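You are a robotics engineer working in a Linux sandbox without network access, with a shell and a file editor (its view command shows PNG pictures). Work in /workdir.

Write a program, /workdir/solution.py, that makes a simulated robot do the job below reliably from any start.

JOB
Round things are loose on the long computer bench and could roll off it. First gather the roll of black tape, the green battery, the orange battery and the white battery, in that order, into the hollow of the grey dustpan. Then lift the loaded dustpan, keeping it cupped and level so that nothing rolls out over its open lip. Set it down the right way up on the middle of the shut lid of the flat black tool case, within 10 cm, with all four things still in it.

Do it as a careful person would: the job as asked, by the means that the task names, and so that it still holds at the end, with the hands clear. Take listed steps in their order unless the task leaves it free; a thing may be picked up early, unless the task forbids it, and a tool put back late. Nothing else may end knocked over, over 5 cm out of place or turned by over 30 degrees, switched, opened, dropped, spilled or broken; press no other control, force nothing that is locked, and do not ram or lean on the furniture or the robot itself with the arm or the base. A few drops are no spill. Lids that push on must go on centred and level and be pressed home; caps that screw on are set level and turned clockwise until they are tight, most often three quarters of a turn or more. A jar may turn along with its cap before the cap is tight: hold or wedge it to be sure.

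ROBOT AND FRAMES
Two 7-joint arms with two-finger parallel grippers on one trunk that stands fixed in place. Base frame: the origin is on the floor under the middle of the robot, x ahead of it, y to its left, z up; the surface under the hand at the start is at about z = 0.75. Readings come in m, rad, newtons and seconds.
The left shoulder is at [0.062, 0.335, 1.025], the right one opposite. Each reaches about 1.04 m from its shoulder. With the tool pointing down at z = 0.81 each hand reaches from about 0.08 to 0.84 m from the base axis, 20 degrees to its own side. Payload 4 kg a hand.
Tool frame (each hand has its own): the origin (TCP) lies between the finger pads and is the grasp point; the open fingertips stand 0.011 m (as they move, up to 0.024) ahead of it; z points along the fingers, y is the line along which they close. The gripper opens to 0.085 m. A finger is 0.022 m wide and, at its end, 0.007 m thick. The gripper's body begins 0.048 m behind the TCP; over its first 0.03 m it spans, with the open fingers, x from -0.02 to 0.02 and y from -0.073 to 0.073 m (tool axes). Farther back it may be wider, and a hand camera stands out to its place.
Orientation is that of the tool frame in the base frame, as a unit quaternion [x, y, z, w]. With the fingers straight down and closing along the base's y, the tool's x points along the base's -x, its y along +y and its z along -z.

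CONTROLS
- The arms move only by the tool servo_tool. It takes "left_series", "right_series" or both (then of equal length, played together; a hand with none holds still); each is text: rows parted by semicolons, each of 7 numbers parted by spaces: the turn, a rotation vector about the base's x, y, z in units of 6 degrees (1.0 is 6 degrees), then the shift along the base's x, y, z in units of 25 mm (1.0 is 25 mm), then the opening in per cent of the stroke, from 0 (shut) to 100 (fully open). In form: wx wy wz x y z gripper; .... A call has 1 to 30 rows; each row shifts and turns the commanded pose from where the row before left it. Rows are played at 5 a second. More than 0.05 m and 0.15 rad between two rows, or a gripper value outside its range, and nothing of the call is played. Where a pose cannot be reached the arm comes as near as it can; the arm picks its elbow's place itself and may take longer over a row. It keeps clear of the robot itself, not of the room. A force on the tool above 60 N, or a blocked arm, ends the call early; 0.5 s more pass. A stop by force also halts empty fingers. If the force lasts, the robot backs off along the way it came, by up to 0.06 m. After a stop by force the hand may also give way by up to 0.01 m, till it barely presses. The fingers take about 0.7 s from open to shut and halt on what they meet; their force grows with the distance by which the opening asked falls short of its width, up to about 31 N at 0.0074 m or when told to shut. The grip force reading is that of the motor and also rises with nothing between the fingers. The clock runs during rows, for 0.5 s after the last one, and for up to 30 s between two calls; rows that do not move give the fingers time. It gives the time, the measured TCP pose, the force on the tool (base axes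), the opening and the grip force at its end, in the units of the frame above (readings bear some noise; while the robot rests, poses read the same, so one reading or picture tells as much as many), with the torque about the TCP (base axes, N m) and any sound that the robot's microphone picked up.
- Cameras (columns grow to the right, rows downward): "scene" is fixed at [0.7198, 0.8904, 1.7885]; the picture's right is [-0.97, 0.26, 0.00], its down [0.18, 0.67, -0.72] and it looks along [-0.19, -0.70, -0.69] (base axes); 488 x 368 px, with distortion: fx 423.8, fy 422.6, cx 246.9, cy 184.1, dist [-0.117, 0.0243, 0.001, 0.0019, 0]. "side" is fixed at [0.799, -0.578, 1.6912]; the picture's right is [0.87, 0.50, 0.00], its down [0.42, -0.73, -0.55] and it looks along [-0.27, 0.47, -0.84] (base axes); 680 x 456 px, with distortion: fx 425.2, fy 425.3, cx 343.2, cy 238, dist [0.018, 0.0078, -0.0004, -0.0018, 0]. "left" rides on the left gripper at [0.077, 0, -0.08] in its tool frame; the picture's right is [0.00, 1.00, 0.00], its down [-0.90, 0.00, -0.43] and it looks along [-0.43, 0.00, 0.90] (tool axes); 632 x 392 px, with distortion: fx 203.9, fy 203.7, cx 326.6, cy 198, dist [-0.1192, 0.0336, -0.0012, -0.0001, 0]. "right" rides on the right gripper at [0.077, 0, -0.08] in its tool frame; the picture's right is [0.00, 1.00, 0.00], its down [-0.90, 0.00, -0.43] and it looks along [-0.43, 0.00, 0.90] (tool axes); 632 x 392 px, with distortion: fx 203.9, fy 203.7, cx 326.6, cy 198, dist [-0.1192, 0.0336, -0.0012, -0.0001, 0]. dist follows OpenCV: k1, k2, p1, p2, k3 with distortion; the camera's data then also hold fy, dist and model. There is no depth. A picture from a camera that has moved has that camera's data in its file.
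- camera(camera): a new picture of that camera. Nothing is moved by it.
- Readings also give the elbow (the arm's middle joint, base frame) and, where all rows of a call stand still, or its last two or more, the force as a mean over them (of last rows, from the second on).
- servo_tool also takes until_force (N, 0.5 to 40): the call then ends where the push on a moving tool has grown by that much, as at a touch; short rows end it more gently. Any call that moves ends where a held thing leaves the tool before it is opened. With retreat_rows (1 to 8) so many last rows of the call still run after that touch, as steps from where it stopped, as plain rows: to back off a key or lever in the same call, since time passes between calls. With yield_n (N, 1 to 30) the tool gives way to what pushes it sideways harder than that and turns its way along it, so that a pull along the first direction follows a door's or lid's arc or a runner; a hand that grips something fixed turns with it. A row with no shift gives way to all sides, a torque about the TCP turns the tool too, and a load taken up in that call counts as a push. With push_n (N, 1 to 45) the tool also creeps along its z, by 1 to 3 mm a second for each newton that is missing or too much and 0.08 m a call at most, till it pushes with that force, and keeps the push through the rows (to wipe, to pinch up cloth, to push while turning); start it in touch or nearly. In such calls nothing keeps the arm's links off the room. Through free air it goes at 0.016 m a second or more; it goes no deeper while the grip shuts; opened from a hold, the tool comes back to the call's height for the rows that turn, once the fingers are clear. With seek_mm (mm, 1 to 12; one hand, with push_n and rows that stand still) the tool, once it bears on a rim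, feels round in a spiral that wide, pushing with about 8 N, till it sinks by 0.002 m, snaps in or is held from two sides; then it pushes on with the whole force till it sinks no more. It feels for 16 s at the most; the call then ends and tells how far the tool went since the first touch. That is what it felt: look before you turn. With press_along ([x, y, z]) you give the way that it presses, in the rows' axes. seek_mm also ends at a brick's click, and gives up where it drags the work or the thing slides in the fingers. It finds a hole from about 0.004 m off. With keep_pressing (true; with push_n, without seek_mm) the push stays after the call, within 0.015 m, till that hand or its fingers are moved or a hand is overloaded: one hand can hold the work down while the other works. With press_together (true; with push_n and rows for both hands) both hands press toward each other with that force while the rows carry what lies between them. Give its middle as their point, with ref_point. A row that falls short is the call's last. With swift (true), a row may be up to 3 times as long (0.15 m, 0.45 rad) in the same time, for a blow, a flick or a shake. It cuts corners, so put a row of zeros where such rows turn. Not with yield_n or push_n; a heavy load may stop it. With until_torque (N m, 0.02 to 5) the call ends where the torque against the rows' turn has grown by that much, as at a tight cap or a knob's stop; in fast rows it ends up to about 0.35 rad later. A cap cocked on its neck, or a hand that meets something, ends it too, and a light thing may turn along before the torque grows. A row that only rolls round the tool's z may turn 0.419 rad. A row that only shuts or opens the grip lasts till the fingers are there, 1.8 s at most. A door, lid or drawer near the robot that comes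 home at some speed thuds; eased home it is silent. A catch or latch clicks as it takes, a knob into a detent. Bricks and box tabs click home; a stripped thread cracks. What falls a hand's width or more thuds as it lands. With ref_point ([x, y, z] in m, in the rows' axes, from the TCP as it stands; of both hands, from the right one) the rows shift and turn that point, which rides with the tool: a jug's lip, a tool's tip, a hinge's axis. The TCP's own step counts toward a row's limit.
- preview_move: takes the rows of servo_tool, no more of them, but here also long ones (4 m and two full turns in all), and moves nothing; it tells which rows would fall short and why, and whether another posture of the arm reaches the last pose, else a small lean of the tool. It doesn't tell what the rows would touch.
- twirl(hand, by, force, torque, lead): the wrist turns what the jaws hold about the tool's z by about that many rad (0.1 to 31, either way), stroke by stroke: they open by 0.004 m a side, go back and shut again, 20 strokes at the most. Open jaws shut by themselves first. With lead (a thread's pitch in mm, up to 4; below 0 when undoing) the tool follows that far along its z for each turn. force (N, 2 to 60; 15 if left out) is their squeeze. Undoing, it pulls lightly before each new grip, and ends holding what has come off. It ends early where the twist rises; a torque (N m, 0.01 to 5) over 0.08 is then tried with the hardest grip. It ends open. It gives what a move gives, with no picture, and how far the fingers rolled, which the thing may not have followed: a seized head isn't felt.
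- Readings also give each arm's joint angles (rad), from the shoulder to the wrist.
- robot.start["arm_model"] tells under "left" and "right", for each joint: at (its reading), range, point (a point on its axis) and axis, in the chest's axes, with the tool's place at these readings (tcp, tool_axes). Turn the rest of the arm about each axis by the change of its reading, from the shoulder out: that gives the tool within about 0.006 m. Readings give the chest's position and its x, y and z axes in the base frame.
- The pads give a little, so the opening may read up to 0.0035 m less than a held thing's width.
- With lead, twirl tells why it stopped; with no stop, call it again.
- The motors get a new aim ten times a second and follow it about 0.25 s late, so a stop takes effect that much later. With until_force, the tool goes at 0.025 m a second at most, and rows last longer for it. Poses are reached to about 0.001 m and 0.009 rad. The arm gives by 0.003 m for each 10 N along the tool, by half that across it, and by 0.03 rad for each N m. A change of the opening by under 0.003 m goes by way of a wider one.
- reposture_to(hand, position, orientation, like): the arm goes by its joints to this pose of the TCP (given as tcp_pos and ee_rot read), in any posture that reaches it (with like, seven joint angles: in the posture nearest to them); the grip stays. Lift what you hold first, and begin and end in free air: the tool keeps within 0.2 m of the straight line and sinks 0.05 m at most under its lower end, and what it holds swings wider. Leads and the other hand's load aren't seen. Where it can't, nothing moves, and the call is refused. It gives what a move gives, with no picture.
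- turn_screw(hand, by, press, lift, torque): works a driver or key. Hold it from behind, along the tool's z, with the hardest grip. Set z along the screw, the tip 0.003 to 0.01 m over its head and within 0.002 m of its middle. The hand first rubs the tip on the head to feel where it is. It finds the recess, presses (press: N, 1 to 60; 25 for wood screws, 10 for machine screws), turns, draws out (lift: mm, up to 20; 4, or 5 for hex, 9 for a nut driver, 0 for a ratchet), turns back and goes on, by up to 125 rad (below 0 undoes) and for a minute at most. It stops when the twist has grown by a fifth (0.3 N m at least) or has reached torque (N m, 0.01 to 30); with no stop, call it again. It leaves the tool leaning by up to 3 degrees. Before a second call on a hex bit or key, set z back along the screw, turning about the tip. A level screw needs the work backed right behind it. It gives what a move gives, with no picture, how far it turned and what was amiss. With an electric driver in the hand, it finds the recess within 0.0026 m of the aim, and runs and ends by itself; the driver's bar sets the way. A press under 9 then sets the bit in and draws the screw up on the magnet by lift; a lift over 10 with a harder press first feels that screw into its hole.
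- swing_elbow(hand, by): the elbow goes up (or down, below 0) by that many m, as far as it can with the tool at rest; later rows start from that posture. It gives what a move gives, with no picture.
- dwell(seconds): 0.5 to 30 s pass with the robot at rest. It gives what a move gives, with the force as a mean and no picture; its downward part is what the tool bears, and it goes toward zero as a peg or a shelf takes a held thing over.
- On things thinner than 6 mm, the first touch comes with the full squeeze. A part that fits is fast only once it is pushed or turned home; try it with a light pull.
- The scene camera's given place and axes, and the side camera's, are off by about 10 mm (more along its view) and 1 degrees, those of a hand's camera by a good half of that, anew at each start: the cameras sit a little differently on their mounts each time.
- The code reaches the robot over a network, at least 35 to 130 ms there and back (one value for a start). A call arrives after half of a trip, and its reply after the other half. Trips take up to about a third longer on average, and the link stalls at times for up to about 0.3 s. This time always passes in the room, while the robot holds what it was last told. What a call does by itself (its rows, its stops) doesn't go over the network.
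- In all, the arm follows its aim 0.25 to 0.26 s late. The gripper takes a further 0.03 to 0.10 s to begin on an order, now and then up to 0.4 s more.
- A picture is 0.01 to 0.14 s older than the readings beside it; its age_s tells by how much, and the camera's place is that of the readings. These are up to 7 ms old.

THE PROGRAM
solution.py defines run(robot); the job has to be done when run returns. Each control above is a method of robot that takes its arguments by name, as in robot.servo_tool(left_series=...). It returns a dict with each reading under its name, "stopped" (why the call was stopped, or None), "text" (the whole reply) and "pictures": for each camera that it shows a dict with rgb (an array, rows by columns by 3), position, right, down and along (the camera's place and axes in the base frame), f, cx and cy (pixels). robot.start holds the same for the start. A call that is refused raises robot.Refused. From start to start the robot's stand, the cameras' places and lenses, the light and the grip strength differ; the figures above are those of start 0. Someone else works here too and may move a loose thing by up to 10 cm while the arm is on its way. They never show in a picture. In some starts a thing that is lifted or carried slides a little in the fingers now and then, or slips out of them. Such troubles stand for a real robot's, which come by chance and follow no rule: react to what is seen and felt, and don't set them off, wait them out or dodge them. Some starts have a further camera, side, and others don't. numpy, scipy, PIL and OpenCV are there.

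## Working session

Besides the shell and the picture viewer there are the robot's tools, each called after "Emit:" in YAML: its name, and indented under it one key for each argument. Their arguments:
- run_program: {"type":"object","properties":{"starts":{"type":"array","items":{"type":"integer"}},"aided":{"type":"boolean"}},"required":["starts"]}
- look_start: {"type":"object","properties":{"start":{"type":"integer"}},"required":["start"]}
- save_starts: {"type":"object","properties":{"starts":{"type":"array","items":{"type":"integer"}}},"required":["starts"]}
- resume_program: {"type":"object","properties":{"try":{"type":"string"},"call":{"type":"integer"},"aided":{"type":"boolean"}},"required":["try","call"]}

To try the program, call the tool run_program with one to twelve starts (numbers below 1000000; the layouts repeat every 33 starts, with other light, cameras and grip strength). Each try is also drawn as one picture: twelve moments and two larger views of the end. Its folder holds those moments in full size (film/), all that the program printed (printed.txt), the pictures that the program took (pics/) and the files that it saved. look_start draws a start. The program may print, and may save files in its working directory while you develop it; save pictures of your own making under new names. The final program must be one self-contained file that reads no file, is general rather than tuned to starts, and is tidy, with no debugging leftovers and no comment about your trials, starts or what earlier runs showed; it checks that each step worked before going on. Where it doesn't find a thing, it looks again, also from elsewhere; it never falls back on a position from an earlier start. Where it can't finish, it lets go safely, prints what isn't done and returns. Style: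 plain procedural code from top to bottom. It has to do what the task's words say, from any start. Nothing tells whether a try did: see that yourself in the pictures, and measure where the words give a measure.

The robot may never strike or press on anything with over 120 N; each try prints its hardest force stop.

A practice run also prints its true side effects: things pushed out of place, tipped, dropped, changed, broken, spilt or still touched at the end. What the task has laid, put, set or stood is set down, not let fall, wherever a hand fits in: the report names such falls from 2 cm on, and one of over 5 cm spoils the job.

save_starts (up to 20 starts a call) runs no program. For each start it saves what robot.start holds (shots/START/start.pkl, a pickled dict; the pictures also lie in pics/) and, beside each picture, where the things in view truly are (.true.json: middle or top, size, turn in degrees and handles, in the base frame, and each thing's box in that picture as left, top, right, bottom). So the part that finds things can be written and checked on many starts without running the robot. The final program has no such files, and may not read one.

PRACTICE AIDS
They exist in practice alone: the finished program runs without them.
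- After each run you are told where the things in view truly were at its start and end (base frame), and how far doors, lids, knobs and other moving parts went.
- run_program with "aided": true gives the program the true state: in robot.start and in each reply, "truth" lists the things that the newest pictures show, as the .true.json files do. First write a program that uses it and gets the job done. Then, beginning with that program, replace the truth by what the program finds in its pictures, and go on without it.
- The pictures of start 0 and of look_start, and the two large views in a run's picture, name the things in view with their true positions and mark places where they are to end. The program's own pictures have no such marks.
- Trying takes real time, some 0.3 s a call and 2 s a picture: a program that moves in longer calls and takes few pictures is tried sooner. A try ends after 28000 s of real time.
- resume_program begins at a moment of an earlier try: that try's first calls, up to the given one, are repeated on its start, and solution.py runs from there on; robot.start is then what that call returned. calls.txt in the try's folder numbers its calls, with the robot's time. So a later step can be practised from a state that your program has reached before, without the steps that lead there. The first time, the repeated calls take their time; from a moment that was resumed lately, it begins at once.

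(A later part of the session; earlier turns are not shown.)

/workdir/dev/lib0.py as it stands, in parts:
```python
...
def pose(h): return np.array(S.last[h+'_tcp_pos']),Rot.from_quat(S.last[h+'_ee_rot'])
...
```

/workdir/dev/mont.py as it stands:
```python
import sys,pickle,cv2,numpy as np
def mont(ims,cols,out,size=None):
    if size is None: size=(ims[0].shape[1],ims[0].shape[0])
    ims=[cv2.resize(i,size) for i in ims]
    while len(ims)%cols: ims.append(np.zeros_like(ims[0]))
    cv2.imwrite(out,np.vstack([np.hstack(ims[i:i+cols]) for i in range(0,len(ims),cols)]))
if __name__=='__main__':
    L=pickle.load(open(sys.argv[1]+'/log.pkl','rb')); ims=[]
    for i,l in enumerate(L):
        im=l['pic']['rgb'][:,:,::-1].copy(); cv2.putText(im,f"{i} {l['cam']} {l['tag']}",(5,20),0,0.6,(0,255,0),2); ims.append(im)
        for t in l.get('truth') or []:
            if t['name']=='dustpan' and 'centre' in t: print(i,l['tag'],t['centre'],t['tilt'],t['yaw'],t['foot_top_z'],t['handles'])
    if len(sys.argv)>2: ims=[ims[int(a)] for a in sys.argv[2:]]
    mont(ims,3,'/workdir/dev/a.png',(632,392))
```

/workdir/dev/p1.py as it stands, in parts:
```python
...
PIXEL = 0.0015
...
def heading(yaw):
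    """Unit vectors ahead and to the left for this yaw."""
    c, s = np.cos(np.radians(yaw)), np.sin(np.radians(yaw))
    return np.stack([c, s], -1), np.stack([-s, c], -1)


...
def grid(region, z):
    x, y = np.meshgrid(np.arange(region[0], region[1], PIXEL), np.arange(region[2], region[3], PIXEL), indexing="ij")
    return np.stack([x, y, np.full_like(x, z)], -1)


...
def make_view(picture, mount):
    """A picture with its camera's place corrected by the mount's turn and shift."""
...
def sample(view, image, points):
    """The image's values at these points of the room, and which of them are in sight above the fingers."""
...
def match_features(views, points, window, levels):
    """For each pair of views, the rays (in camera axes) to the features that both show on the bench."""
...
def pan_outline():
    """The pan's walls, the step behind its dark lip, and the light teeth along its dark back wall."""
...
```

```bash
cd /workdir && for s in 2 9 7; do echo == $s; grep -E "mounts|outline|hold|real" runs/005_start$s/log.txt | sed 's/  */ /g' | tr '\n' ';' | cut -c1-2600; echo; done; tail -4 runs/005_start2/log.txt | cut -c1-250; grep mounts runs/005_start15/log.txt; python3 - <<'E'
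import pickle,cv2,sys; sys.path.insert(0,'dev')
from mont import mont
A=pickle.load(open('runs/005_start15/log.pkl','rb')); B=pickle.load(open('runs/005_start2/log.pkl','rb'))
k=[i for i,l in enumerate(B) if l['tag'].startswith('case_seen')][0]
mont([l['pic']['rgb'][:,:,::-1] for l in (A[16],A[20],A[21],A[22],B[k],B[-1],B[k-7],B[k-6],B[k+1])],3,'dev/a.png')
E
```

```text
== 2
mounts {'left': array([-0.14, -0.13, -0.21, -2.83, -6.48, -3.78]), 'right': array([-0.61, -0.31, 0.12, -0.22, -1.89, 4.59])} edge 0.33350000000000013 [0.258, 0.291, 0.356, 1.499, -0.129, 1.168, 0.119] [0.593, 0.209, 0.316, 1.66, -0.03, 1.148, -0.272]; outline pan [ 0.397 -0.338 0.6 ] 0.66 e [1.3 2.9 0.6]; outline pan [ 0.395 -0.338 0.3 ] 0.4 e [-0.9 3.2 0.3]; outline pan [ 0.397 -0.338 0.6 ] 0.65 e [1.3 2.6 0.6]; outline pan [ 0.395 -0.34 0.65 ] 0.35 e [-0.9 0.6 0.7]; outline pan [ 0.397 -0.338 0.6 ] 0.67 e [1.3 2.6 0.6]; outline pan None 0.27 e ; outline pan [ 0.397 -0.338 0.6 ] 0.68 e [1.2 2.6 0.6]; outline pan [ 0.395 -0.343 0.45 ] 0.33 e [-0.7 -2.4 0.5]; outline pan [ 0.397 -0.338 0.6 ] 0.66 e [1.3 2.6 0.6]; outline case [0.792 0.36 3.15 ] 0.53 e [ 0.2 -4.7 0.1]; outline pan [ 0.399 -0.342 0.75 ] 0.8 e [ 2.5 -0.8 0.8]; outline pan [ 0.398 -0.341 0.75 ] 0.83 e [ 2.2 -0.5 0.8];PIC 25 left track_hold<track_hold<carry_pan<li pan [0.442, -0.341, 0.82] 1.0 tilt 3 [0.78, 0.86]; hold [ 0.2 0. -0.3] 0.96 tilt 3.1;PIC 26 left track_hold<track_hold<carry_pan<li pan [0.49, -0.321, 0.818] 0.0 tilt 3 [0.776, 0.859]; hold [-0.1 -0.1 0.1] 0.98 tilt 2.8;PIC 27 left track_hold<track_hold<carry_pan<de pan [0.489, -0.24, 0.82] 0.0 tilt 3 [0.779, 0.862]; hold [ 0.2 0. -0.3] 0.95 tilt 3.5;PIC 28 left track_hold<track_hold<carry_pan<de pan [0.49, -0.157, 0.819] 0.0 tilt 3 [0.779, 0.859]; hold [ 0.5 0.2 -0.8] 0.86 tilt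 3.6;PIC 29 left track_hold<track_hold<carry_pan<de pan [0.491, -0.075, 0.818] 0.0 tilt 2 [0.78, 0.857]; hold [ 0.5 0.2 -0.8] 0.39 tilt 2.9;PIC 30 left track_hold<track_hold<carry_pan<de pan [0.49, 0.007, 0.818] 0.0 tilt 2 [0.779, 0.856]; hold [-0.3 -0.1 0.1] 0.44 tilt 2.0;PIC 31 left track_hold<track_hold<carry_pan<de pan [0.489, 0.091, 0.82] 0.0 tilt 3 [0.78, 0.86]; hold [-0.5 -0.4 0.8] 0.42 tilt 2.0; outline case None 0.31 e ;PIC 33 left track_hold<track_hold<carry_pan<de pan [0.489, 0.091, 0.897] 0.0 tilt 3 [0.855, 0.939]; hold [-0.4 -0.2 0.8] 0.45 tilt 2.8;PIC 34 left track_hold<track_hold<carry_pan<de pan [0.549, 0.157, 0.897] 0.0 tilt 4 [0.854, 0.941]; hold [-0.4 -0.2 0.7] 0.44 tilt 3.3;PIC 35 left track_hold<track_hold<carry_pan<de pan [0.609, 0.226, 0.898] 0.0 tilt 3 [0.855, 0.941]; hold [-0.2 0.2 -0.3] 0.43 tilt 4.0;PIC 36 left track_hold<track_hold<carry_pan<de pan [0.669, 0.292, 0.897] 0.0 tilt 3 [0.857, 0.937]; hold [-0.2 0.2 -0.3] 0.4 tilt 2.9;PIC 37 left track_hold<track_hold<carry_pan<de pan [0.728, 0.361, 0.897] 0.0 tilt 2 [0.858, 0.936]; hold [-0.2 0.2 -0.3] 0.4 tilt 2.8;PIC 38 left track_hold<track_hold<carry_pan<se pan [0.73, 0.36, 0.874] 0

== 9
mounts {'left': array([ 0.01, 0.06, 0.17, 4.96, -5.38, -5.63]), 'right': array([-0.59, 0.37, 0.08, 6.07, -7.9 , -3. ])} edge 0.33350000000000013 [0.257, 0.286, 0.358, 1.511, -0.131, 1.154, 0.119] [0.571, 0.206, 0.286, 1.665, -0.017, 1.14, -0.286]; outline pan [ 0.398 -0.39 0.95 ] 0.72 e [2.2 0.7 1. ]; outline pan [ 0.397 -0.392 0.4 ] 0.51 e [ 0.5 -0.7 0.4]; outline pan [ 0.398 -0.39 0.8 ] 0.72 e [2.2 0.7 0.8]; outline pan [ 0.396 -0.393 0.35 ] 0.37 e [ 0.3 -1.8 0.4]; outline pan [ 0.398 -0.39 0.75 ] 0.73 e [2.2 0.7 0.7]; outline pan None 0.32 e ; outline pan [ 0.398 -0.39 0.6 ] 0.74 e [2.2 1. 0.6]; outline pan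 [ 0.396 -0.391 0.6 ] 0.45 e [0.3 0.3 0.6]; outline pan [ 0.398 -0.39 0.95 ] 0.72 e [2.2 1. 1. ]; outline pan [ 0.398 -0.392 0.65 ] 0.81 e [ 1.9 -0.9 0.6]; outline pan [ 0.397 -0.392 1.1 ] 0.55 e [ 1.3 -1.5 1.1];PIC 24 right track_hold<track_hold<carry_pan<li pan [0.44, -0.392, 0.818] 1.0 tilt 2 [0.779, 0.857]; hold [ 0.6 -0.2 -1.1] 0.94 tilt 3.2;PIC 25 right track_hold<track_hold<carry_pan<li pan [0.49, -0.372, 0.818] 0.0 tilt 3 [0.778, 0.859]; hold [ 0.7 0.2 -1.5] 0.94 tilt 4.2;PIC 26 right track_hold<track_hold<carry_pan<ha pan [0.49, -0.276, 0.818] 0.0 tilt 2 [0.782, 0.855]; hold [ 1.4 -1.9 -4.1] 0.67 tilt 5.5;PIC 27 right track_hold<track_hold<carry_pan<ha pan [0.491, -0.276, 0.813] 0.0 tilt 1 [0.779, 0.848]; hold [ 2.2 -0.7 -5.4] 0.63 tilt 4.4;PIC 28 right track_hold<track_hold<carry_pan<ha pan [0.49, -0.18, 0.813] 0.0 tilt 2 [0.774, 0.851]; hold [ 0.7 -4.2 -6.5] 0.45 tilt 4.2;PIC 29 right track_hold<track_hold<carry_pan<ha pan [0.442, -0.18, 0.808] 0.0 tilt 4 [0.765, 0.851]; hold [ 7.5 5. -14.7] 0.44 tilt 10.8;PIC 30 right track_hold<track_hold<carry_pan<ha pan [0.448, -0.18, 0.812] 0.0 tilt 10 [0.75, 0.875]; hold [ 2. -5.6 -5.2] 0.44 tilt -5.5;PIC 31 right track_hold<track_hold<carry_pan<ha pan [0.443, -0.18, 0.808] 0.0 tilt 3 [0.767, 0.848]; hold [ 2.6 -2.4 -7.4] 0.46 tilt 4.1;PIC 32 right track_hold<track_hold<carry_pan<ha pan [0.445, -0.181, 0.809] 0.0 tilt 4 [0.765, 0.853]; hold [ 2.2 -3.9 -6.2] 0.44 tilt 2.1;PIC 33 right track_hold<track_hold<carry_pan<se pan [0.446, -0.18, 0.79] 0.0 tilt 3 [0.75, 0.831]; hold [ 5.8 3.6 -15.1] 0.44 tilt 9.8;PIC 34 right track_hold<track_hold<carry_pan<se pan [0.447, -0.18, 0.796] 0.0 tilt 5 [0.75, 0.842]; hold [ 2.6 -2.1 -16.4] 0.43 tilt 1.1;PIC 35 right track_hold<track_hold<carry_pan<se pan [0.445, -0.18, 0.791] 0.0 tilt 3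 [0.75, 0.833]; hold [ 2.2 -1.5 -18.7] 0.42 tilt 2.8;PIC 36 right track_hold<track_hold<carry_pan<se pan [0.445, -0.18, 0.792] 0.0 tilt 3 [0.75, 0.833]; hold [ 1.6 -1.4 -21.1] 0.42 t

== 7
mounts {'left': array([-0.59, 0.51, 0.21, 2.27, 0.66, 2.15]), 'right': array([-0.33, 0.4 , -1. , -1.66, -4.51, -0.39])} edge 0.33350000000000013 [0.264, 0.288, 0.367, 1.506, -0.133, 1.157, 0.119] [0.588, 0.213, 0.318, 1.66, -0.028, 1.145, -0.269]; outline pan [ 0.399 -0.291 1.6 ] 0.83 e [ 3.4 -0.1 1.6]; outline pan [ 0.396 -0.291 1.3 ] 0.53 e [ 0.3 -0.1 1.3]; outline pan [ 0.399 -0.291 1.7 ] 0.84 e [ 3.4 -0.2 1.7]; outline pan [ 0.395 -0.292 1.55 ] 0.37 e [-1. -1.5 1.5]; outline pan [ 0.399 -0.291 1.75 ] 0.84 e [ 3.1 -0.3 1.7]; outline pan [ 0.398 -0.29 1.35 ] 0.33 e [1.5 0.5 1.3]; outline pan [ 0.399 -0.291 1.45 ] 0.85 e [ 3.4 -0.3 1.4]; outline pan [ 0.397 -0.29 1.4 ] 0.4 e [0.9 0.8 1.4]; outline pan [ 0.399 -0.291 1.85 ] 0.84 e [ 3.4 -0.2 1.8]; outline case [0.792 0.41 2.65 ] 0.46 e [ 0.2 -4.7 -0.3]; outline pan [ 0.398 -0.291 0.45 ] 0.83 e [2.1 0.1 0.5]; outline pan [ 0.399 -0.291 0.45 ] 0.8 e [ 3. -0.2 0.5];PIC 25 left track_hold<track_hold<carry_pan<li pan [0.443, -0.291, 0.818] 0.0 tilt 3 [0.777, 0.86]; hold [-0. -0. 0.2] 0.95 tilt 2.7;PIC 26 left track_hold<track_hold<carry_pan<li pan [0.49, -0.271, 0.819] 0.0 tilt 4 [0.776, 0.863]; hold [-0.1 -0.1 0.6] 0.91 tilt 3.0;PIC 27 left track_hold<track_hold<carry_pan<de pan [0.489, -0.189, 0.819] 0.0 tilt 4 [0.777, 0.862]; hold [ 0.1 0. -0.3] 0.94 tilt 3.9;PIC 28 left track_hold<track_hold<carry_pan<de pan [0.491, -0.107, 0.818] 0.0 tilt 3 [0.778, 0.858]; hold [ 0.2 0.1 -0.5] 0.85 tilt 3.2;PIC 29 left track_hold<track_hold<carry_pan<de pan [0.49, -0.023, 0.819] 0.0 tilt 2 [0.78, 0.857]; hold [ 0.2 0.1 -0.4] 0.85 tilt 2.6;PIC 30 left track_hold<track_hold<carry_pan<de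 pan [0.49, 0.057, 0.82] 0.0 tilt 3 [0.78, 0.86]; hold [ 0.2 -0. -0.1] 0.85 tilt 2.8;PIC 31 left track_hold<track_hold<carry_pan<de pan [0.49, 0.141, 0.819] 0.0 tilt 3 [0.778, 0.86]; hold [ 0.2 -0. -0.1] 0.84 tilt 3.0; outline case [0.791 0.415 4.05 ] 0.41 e [-1.1 -0.3 1. ];PIC 33 left track_hold<track_hold<carry_pan<de pan [0.491, 0.14, 0.897] 0.0 tilt 3 [0.856, 0.937]; hold [ 0.2 0.1 -0.1] 0.84 tilt 3.0;PIC 34 left track_hold<track_hold<carry_pan<de pan [0.55, 0.206, 0.896] 0.0 tilt 3 [0.855, 0.938]; hold [ 0.1 0.1 -0.2] 0.81 tilt 3.4;PIC 35 left track_hold<track_hold<carry_pan<de pan [0.609, 0.276, 0.897] 0.0 tilt 3 [0.857, 0.936]; hold [ 0.2 0.1 -0.1] 0.82 tilt 2.8;PIC 36 left track_hold<track_hold<carry_pan<de pan [0.67, 0.343, 0.898] 0.0 tilt 3 [0.857, 0.938]; hold [ 0.1 -0. 0.1] 0.8 tilt 2.8;PIC 37 left track_hold<track_hold<carry_pan<de pan [0.729, 0.41, 0.898] 0.0 tilt 3 [0.857, 0.939]; hold [-0. -0. 0.1] 0.78 tilt 3.0;PIC 38 left t

PIC 39 left inspect_case<do_job<run<run<<modul pan [0.731, 0.36, 0.86] 0.0 tilt 0 [0.828, 0.892]
  outline pan [0.688 0.361 0.35 ] 0.82 e [2.6 0.9 0.4]
  things black 0.62 | green 0.83 [  0.743   0.31  180.   ] e[ 0. -1.] | orang 0.83 [  0.746   0.469 180.   ] e[0. 0.] | white 0.91 [  0.743   0.424 180.   ] e[0. 0.] |
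real 512
mounts {'left': array([-0.23,  0.91, -0.23, -3.66, -4.13, -0.97]), 'right': array([ 0.15,  0.08, -0.12,  1.73, -0.91,  9.82])} edge 0.33350000000000013 [0.23, 0.286, 0.314, 1.504, -0.108, 1.157, 0.093] [0.56, 0.204, 0.276, 1.663, -0.016, 1.143, -0.291]
```

View /workdir/dev/a.png

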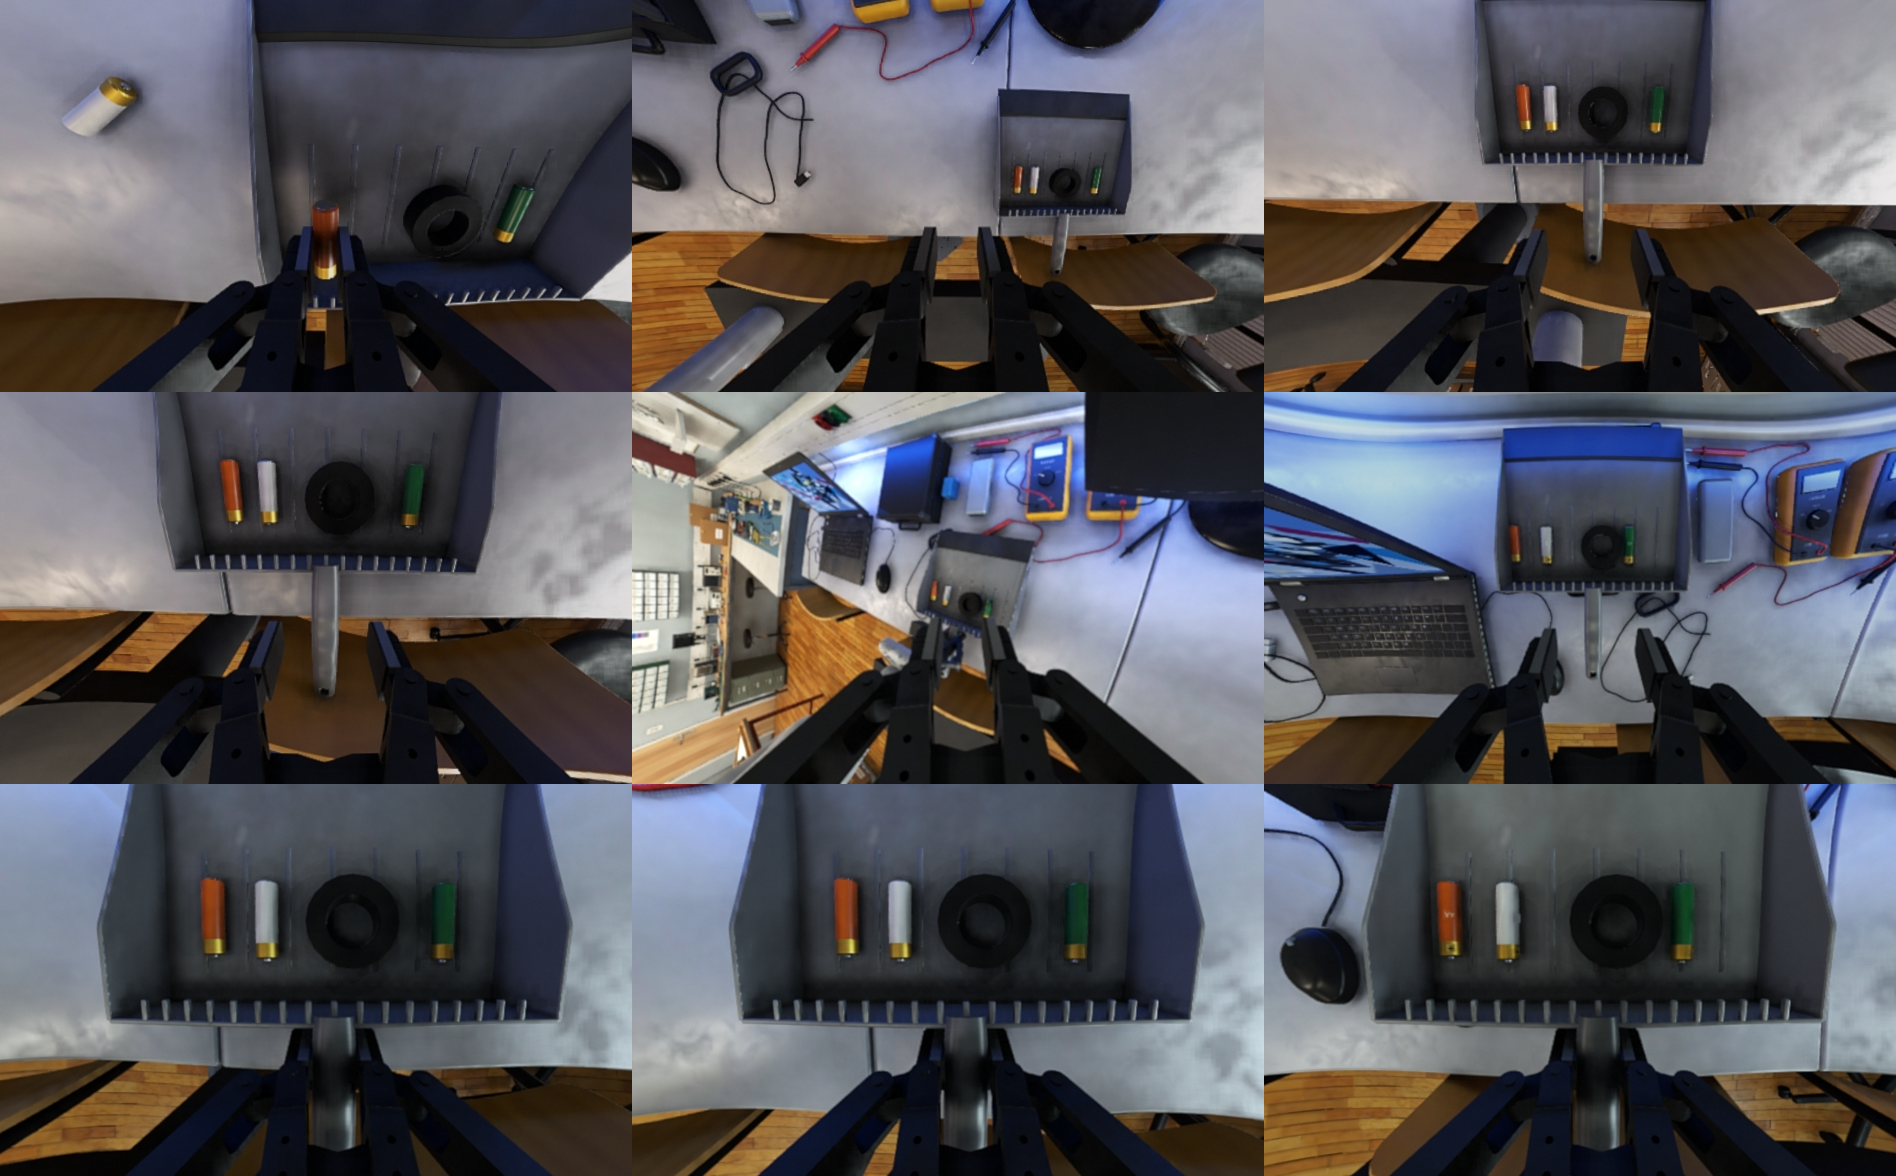

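```bash
cd /workdir && cat > dev/t6.py <<'E'
# "true" mounts from the pan outline with true pan poses
import sys,pickle,time; sys.path.insert(0,'dev')
from p1 import *
from scipy.optimize import minimize
np.set_printoptions(precision=2,suppress=True,linewidth=200)
O=pan_outline()
def tpan(l):
    for t in l['truth'] or []:
        if t['name']=='dustpan' and 'centre' in t: return t
def sc(v,grey,pose,floor,off):
    u, vv, top, nu, nv, w = O.T[..., None]; a,b=heading(pose[2])
    P=pose[:2]+a*u+b*vv; N=a*nu+b*nv; facing=((v['position'][:2]-P)*N).sum(-1,keepdims=True)*w>0
    H=floor+np.where(facing,0,top)
    i,s=sample(v,grey,np.c_[P-N*off,H][None]); o,_=sample(v,grey,np.c_[P+N*off,H][None])
    return (np.tanh((o-i)/0.4)*s).sum()/max(s.sum(),0.7*len(O))
def true_mount(L,hand,m0):
    V=[];seenpose=set()
    for l in L:
        t=tpan(l)
        if l['cam']!=hand or t is None or t['tilt'] or not l['tag'].startswith(('survey','overview','put_in','grip_pan','inspect')): continue
        key=tuple(np.round(l['pic']['position'],2))
        if key in seenpose or l['state'][hand+'_grip_width']<0.023 and l['tag'].startswith('grip'): continue
        seenpose.add(key)
        v=make_view(l['pic'],np.zeros(6)); V.append((v,cv2.GaussianBlur(v['log'][...,:2].mean(2),(0,0),0.7),np.r_[t['centre'][:2]-heading(t['yaw'])[0]*0.046,t['yaw']],t['foot_top_z'][0]))
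    S=np.array([0.005]*3+[0.003]*3)
    def f(x,off):
        m=x*S; R=Rotation.from_rotvec(m[:3]).as_matrix()
        return -np.mean([sc({**v,'position':v['position']+v['axes']@m[3:],'axes':v['axes']@R},g,p,fl,off) for v,g,p,fl in V])
    x=m0/S
    for off in (0.003,0.0015,0.0015):
        x=minimize(f,x,args=(off,),method='Nelder-Mead',options=dict(initial_simplex=np.vstack([x,x+np.eye(6)*0.6]),xatol=0.02,fatol=1e-4)).x
    return x*S,-f(m0/S,0.0015),-f(x,0.0015),len(V)
def fmt(m): return np.r_[np.degrees(m[:3]),m[3:]*1e3]
if __name__=='__main__':
    R={}
    for run in sys.argv[1:]:
        L=pickle.load(open(f'runs/{run}/log.pkl','rb'))
        for hand in ('left','right'):
            m0=[l['mount'] for l in L if l['cam']==hand and l['mount'] is not None]
            if not m0: continue
            m,a,b,n=true_mount(L,hand,m0[0]); R[run,hand]=m
            print(run,hand,n,'cal',fmt(m0[0]),'true',fmt(m),'diff',fmt(m0[0]-m),round(a,2),round(b,2),flush=True)
    pickle.dump(R,open('dev/true_mounts.pkl','wb'))
E
python3 dev/t6.py 005_start2 005_start7 005_start9 005_start15
```

```text
005_start2 left 7 cal [-0.14 -0.13 -0.21 -2.83 -6.48 -3.78] true [-0.13 -0.02  0.42 -3.4  -4.62 -3.06] diff [-0.02 -0.12 -0.63  0.57 -1.86 -0.72] 0.26 0.36
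005_start2 right 8 cal [-0.61 -0.31  0.12 -0.22 -1.89  4.59] true [-0.34 -0.44  0.52 -0.31  1.27  0.29] diff [-0.27  0.13 -0.4   0.08 -3.16  4.3 ] 0.33 0.42
005_start7 left 7 cal [-0.59  0.51  0.21  2.27  0.66  2.15] true [-0.65  0.95  0.38  0.48  1.83  3.2 ] diff [ 0.06 -0.44 -0.16  1.79 -1.17 -1.06] 0.3 0.38
005_start7 right 8 cal [-0.33  0.4  -1.   -1.66 -4.51 -0.39] true [-0.19 -0.25  0.36  0.6  -3.19 -1.08] diff [-0.14  0.65 -1.35 -2.25 -1.32  0.69] 0.31 0.48
005_start9 left 7 cal [ 0.01  0.06  0.17  4.96 -5.38 -5.63] true [-0.09  0.31  0.21  3.81 -4.09 -3.72] diff [ 0.1  -0.24 -0.04  1.15 -1.3  -1.91] 0.22 0.35
005_start9 right 10 cal [-0.59  0.37  0.08  6.07 -7.9  -3.  ] true [-0.52  0.5   0.66  3.54 -5.49 -4.01] diff [-0.08 -0.13 -0.58  2.53 -2.4   1.01] 0.37 0.45
005_start15 right 12 cal [ 0.15  0.08 -0.12  1.73 -0.91  9.82] true [ 0.14  0.18  0.02  0.34 -0.08  3.19] diff [ 0.02 -0.1  -0.14  1.39 -0.83  6.64] 0.21 0.45
```

```bash
cd /workdir && cat > dev/t7.py <<'E'
import sys,pickle,time; sys.path.insert(0,'dev')
from p1 import *
from mont import mont
TM=pickle.load(open('dev/true_mounts.pkl','rb')); ims=[]
for run in ('005_start7','005_start15'):
    L=pickle.load(open(f'runs/{run}/log.pkl','rb')); P=[l['pic'] for l in L[4:8]]; m=TM[run,'right']
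    V=[make_view(p,m) for p in P]; pts=grid((0.34,0.72,-0.6,0.35),0.754); pairs=match_features(V,pts,11,0)
    print(run,[(i,j,len(a)) for i,j,a,b in pairs])
    H=[]
    for k,v in enumerate(V):
        im,s=sample(v,v['rgb'],pts); im=(im*s[...,None])[:,:,::-1].astype(np.uint8).copy()
        for i,j,a,b in pairs:
            if i!=k: continue
            A=a@V[i]['axes'].T; B=b@V[j]['axes'].T; pa=A+V[i]['position']; pb=B+V[j]['position']
            A=A/-A[:,2:];B=B/-B[:,2:]; par=(A-B)[:,:2]; h=((pa-pb)[:,:2]*par).sum(1)/(par**2).sum(1)+0.004; H+=list(h)
            for p,hh in zip(pa,h):
                c=(0,255,0) if abs(hh)<0.003 else (0,255,255) if 0<hh<0.01 else (0,0,255) if hh>0 else (255,0,0)
                cv2.circle(im,(int((p[1]+0.6)/PIXEL),int((p[0]-0.34)/PIXEL)),2,c,-1)
        ims.append(im[::-1,::-1])
    print(np.histogram(np.array(H)*1e3,[-50,-10,-5,-2,0,2,4,6,10,20,60])[0])
mont(ims,2,'dev/a.png',(950,380))
E
python3 dev/t7.py
```

```text
005_start7 [(0, 1, 18), (0, 2, 25), (0, 3, 28), (1, 0, 23), (1, 2, 22), (1, 3, 12), (2, 0, 18), (2, 1, 19), (2, 3, 34), (3, 0, 26), (3, 1, 13), (3, 2, 26)]
[ 7  4  5  9 14 38 29 54 65 39]
005_start15 [(0, 1, 16), (0, 2, 30), (0, 3, 56), (1, 0, 15), (1, 2, 17), (1, 3, 20), (2, 0, 31), (2, 1, 17), (2, 3, 39), (3, 0, 49), (3, 1, 18), (3, 2, 43)]
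[11 23 23 26 40 44 54 59 63  7]
```

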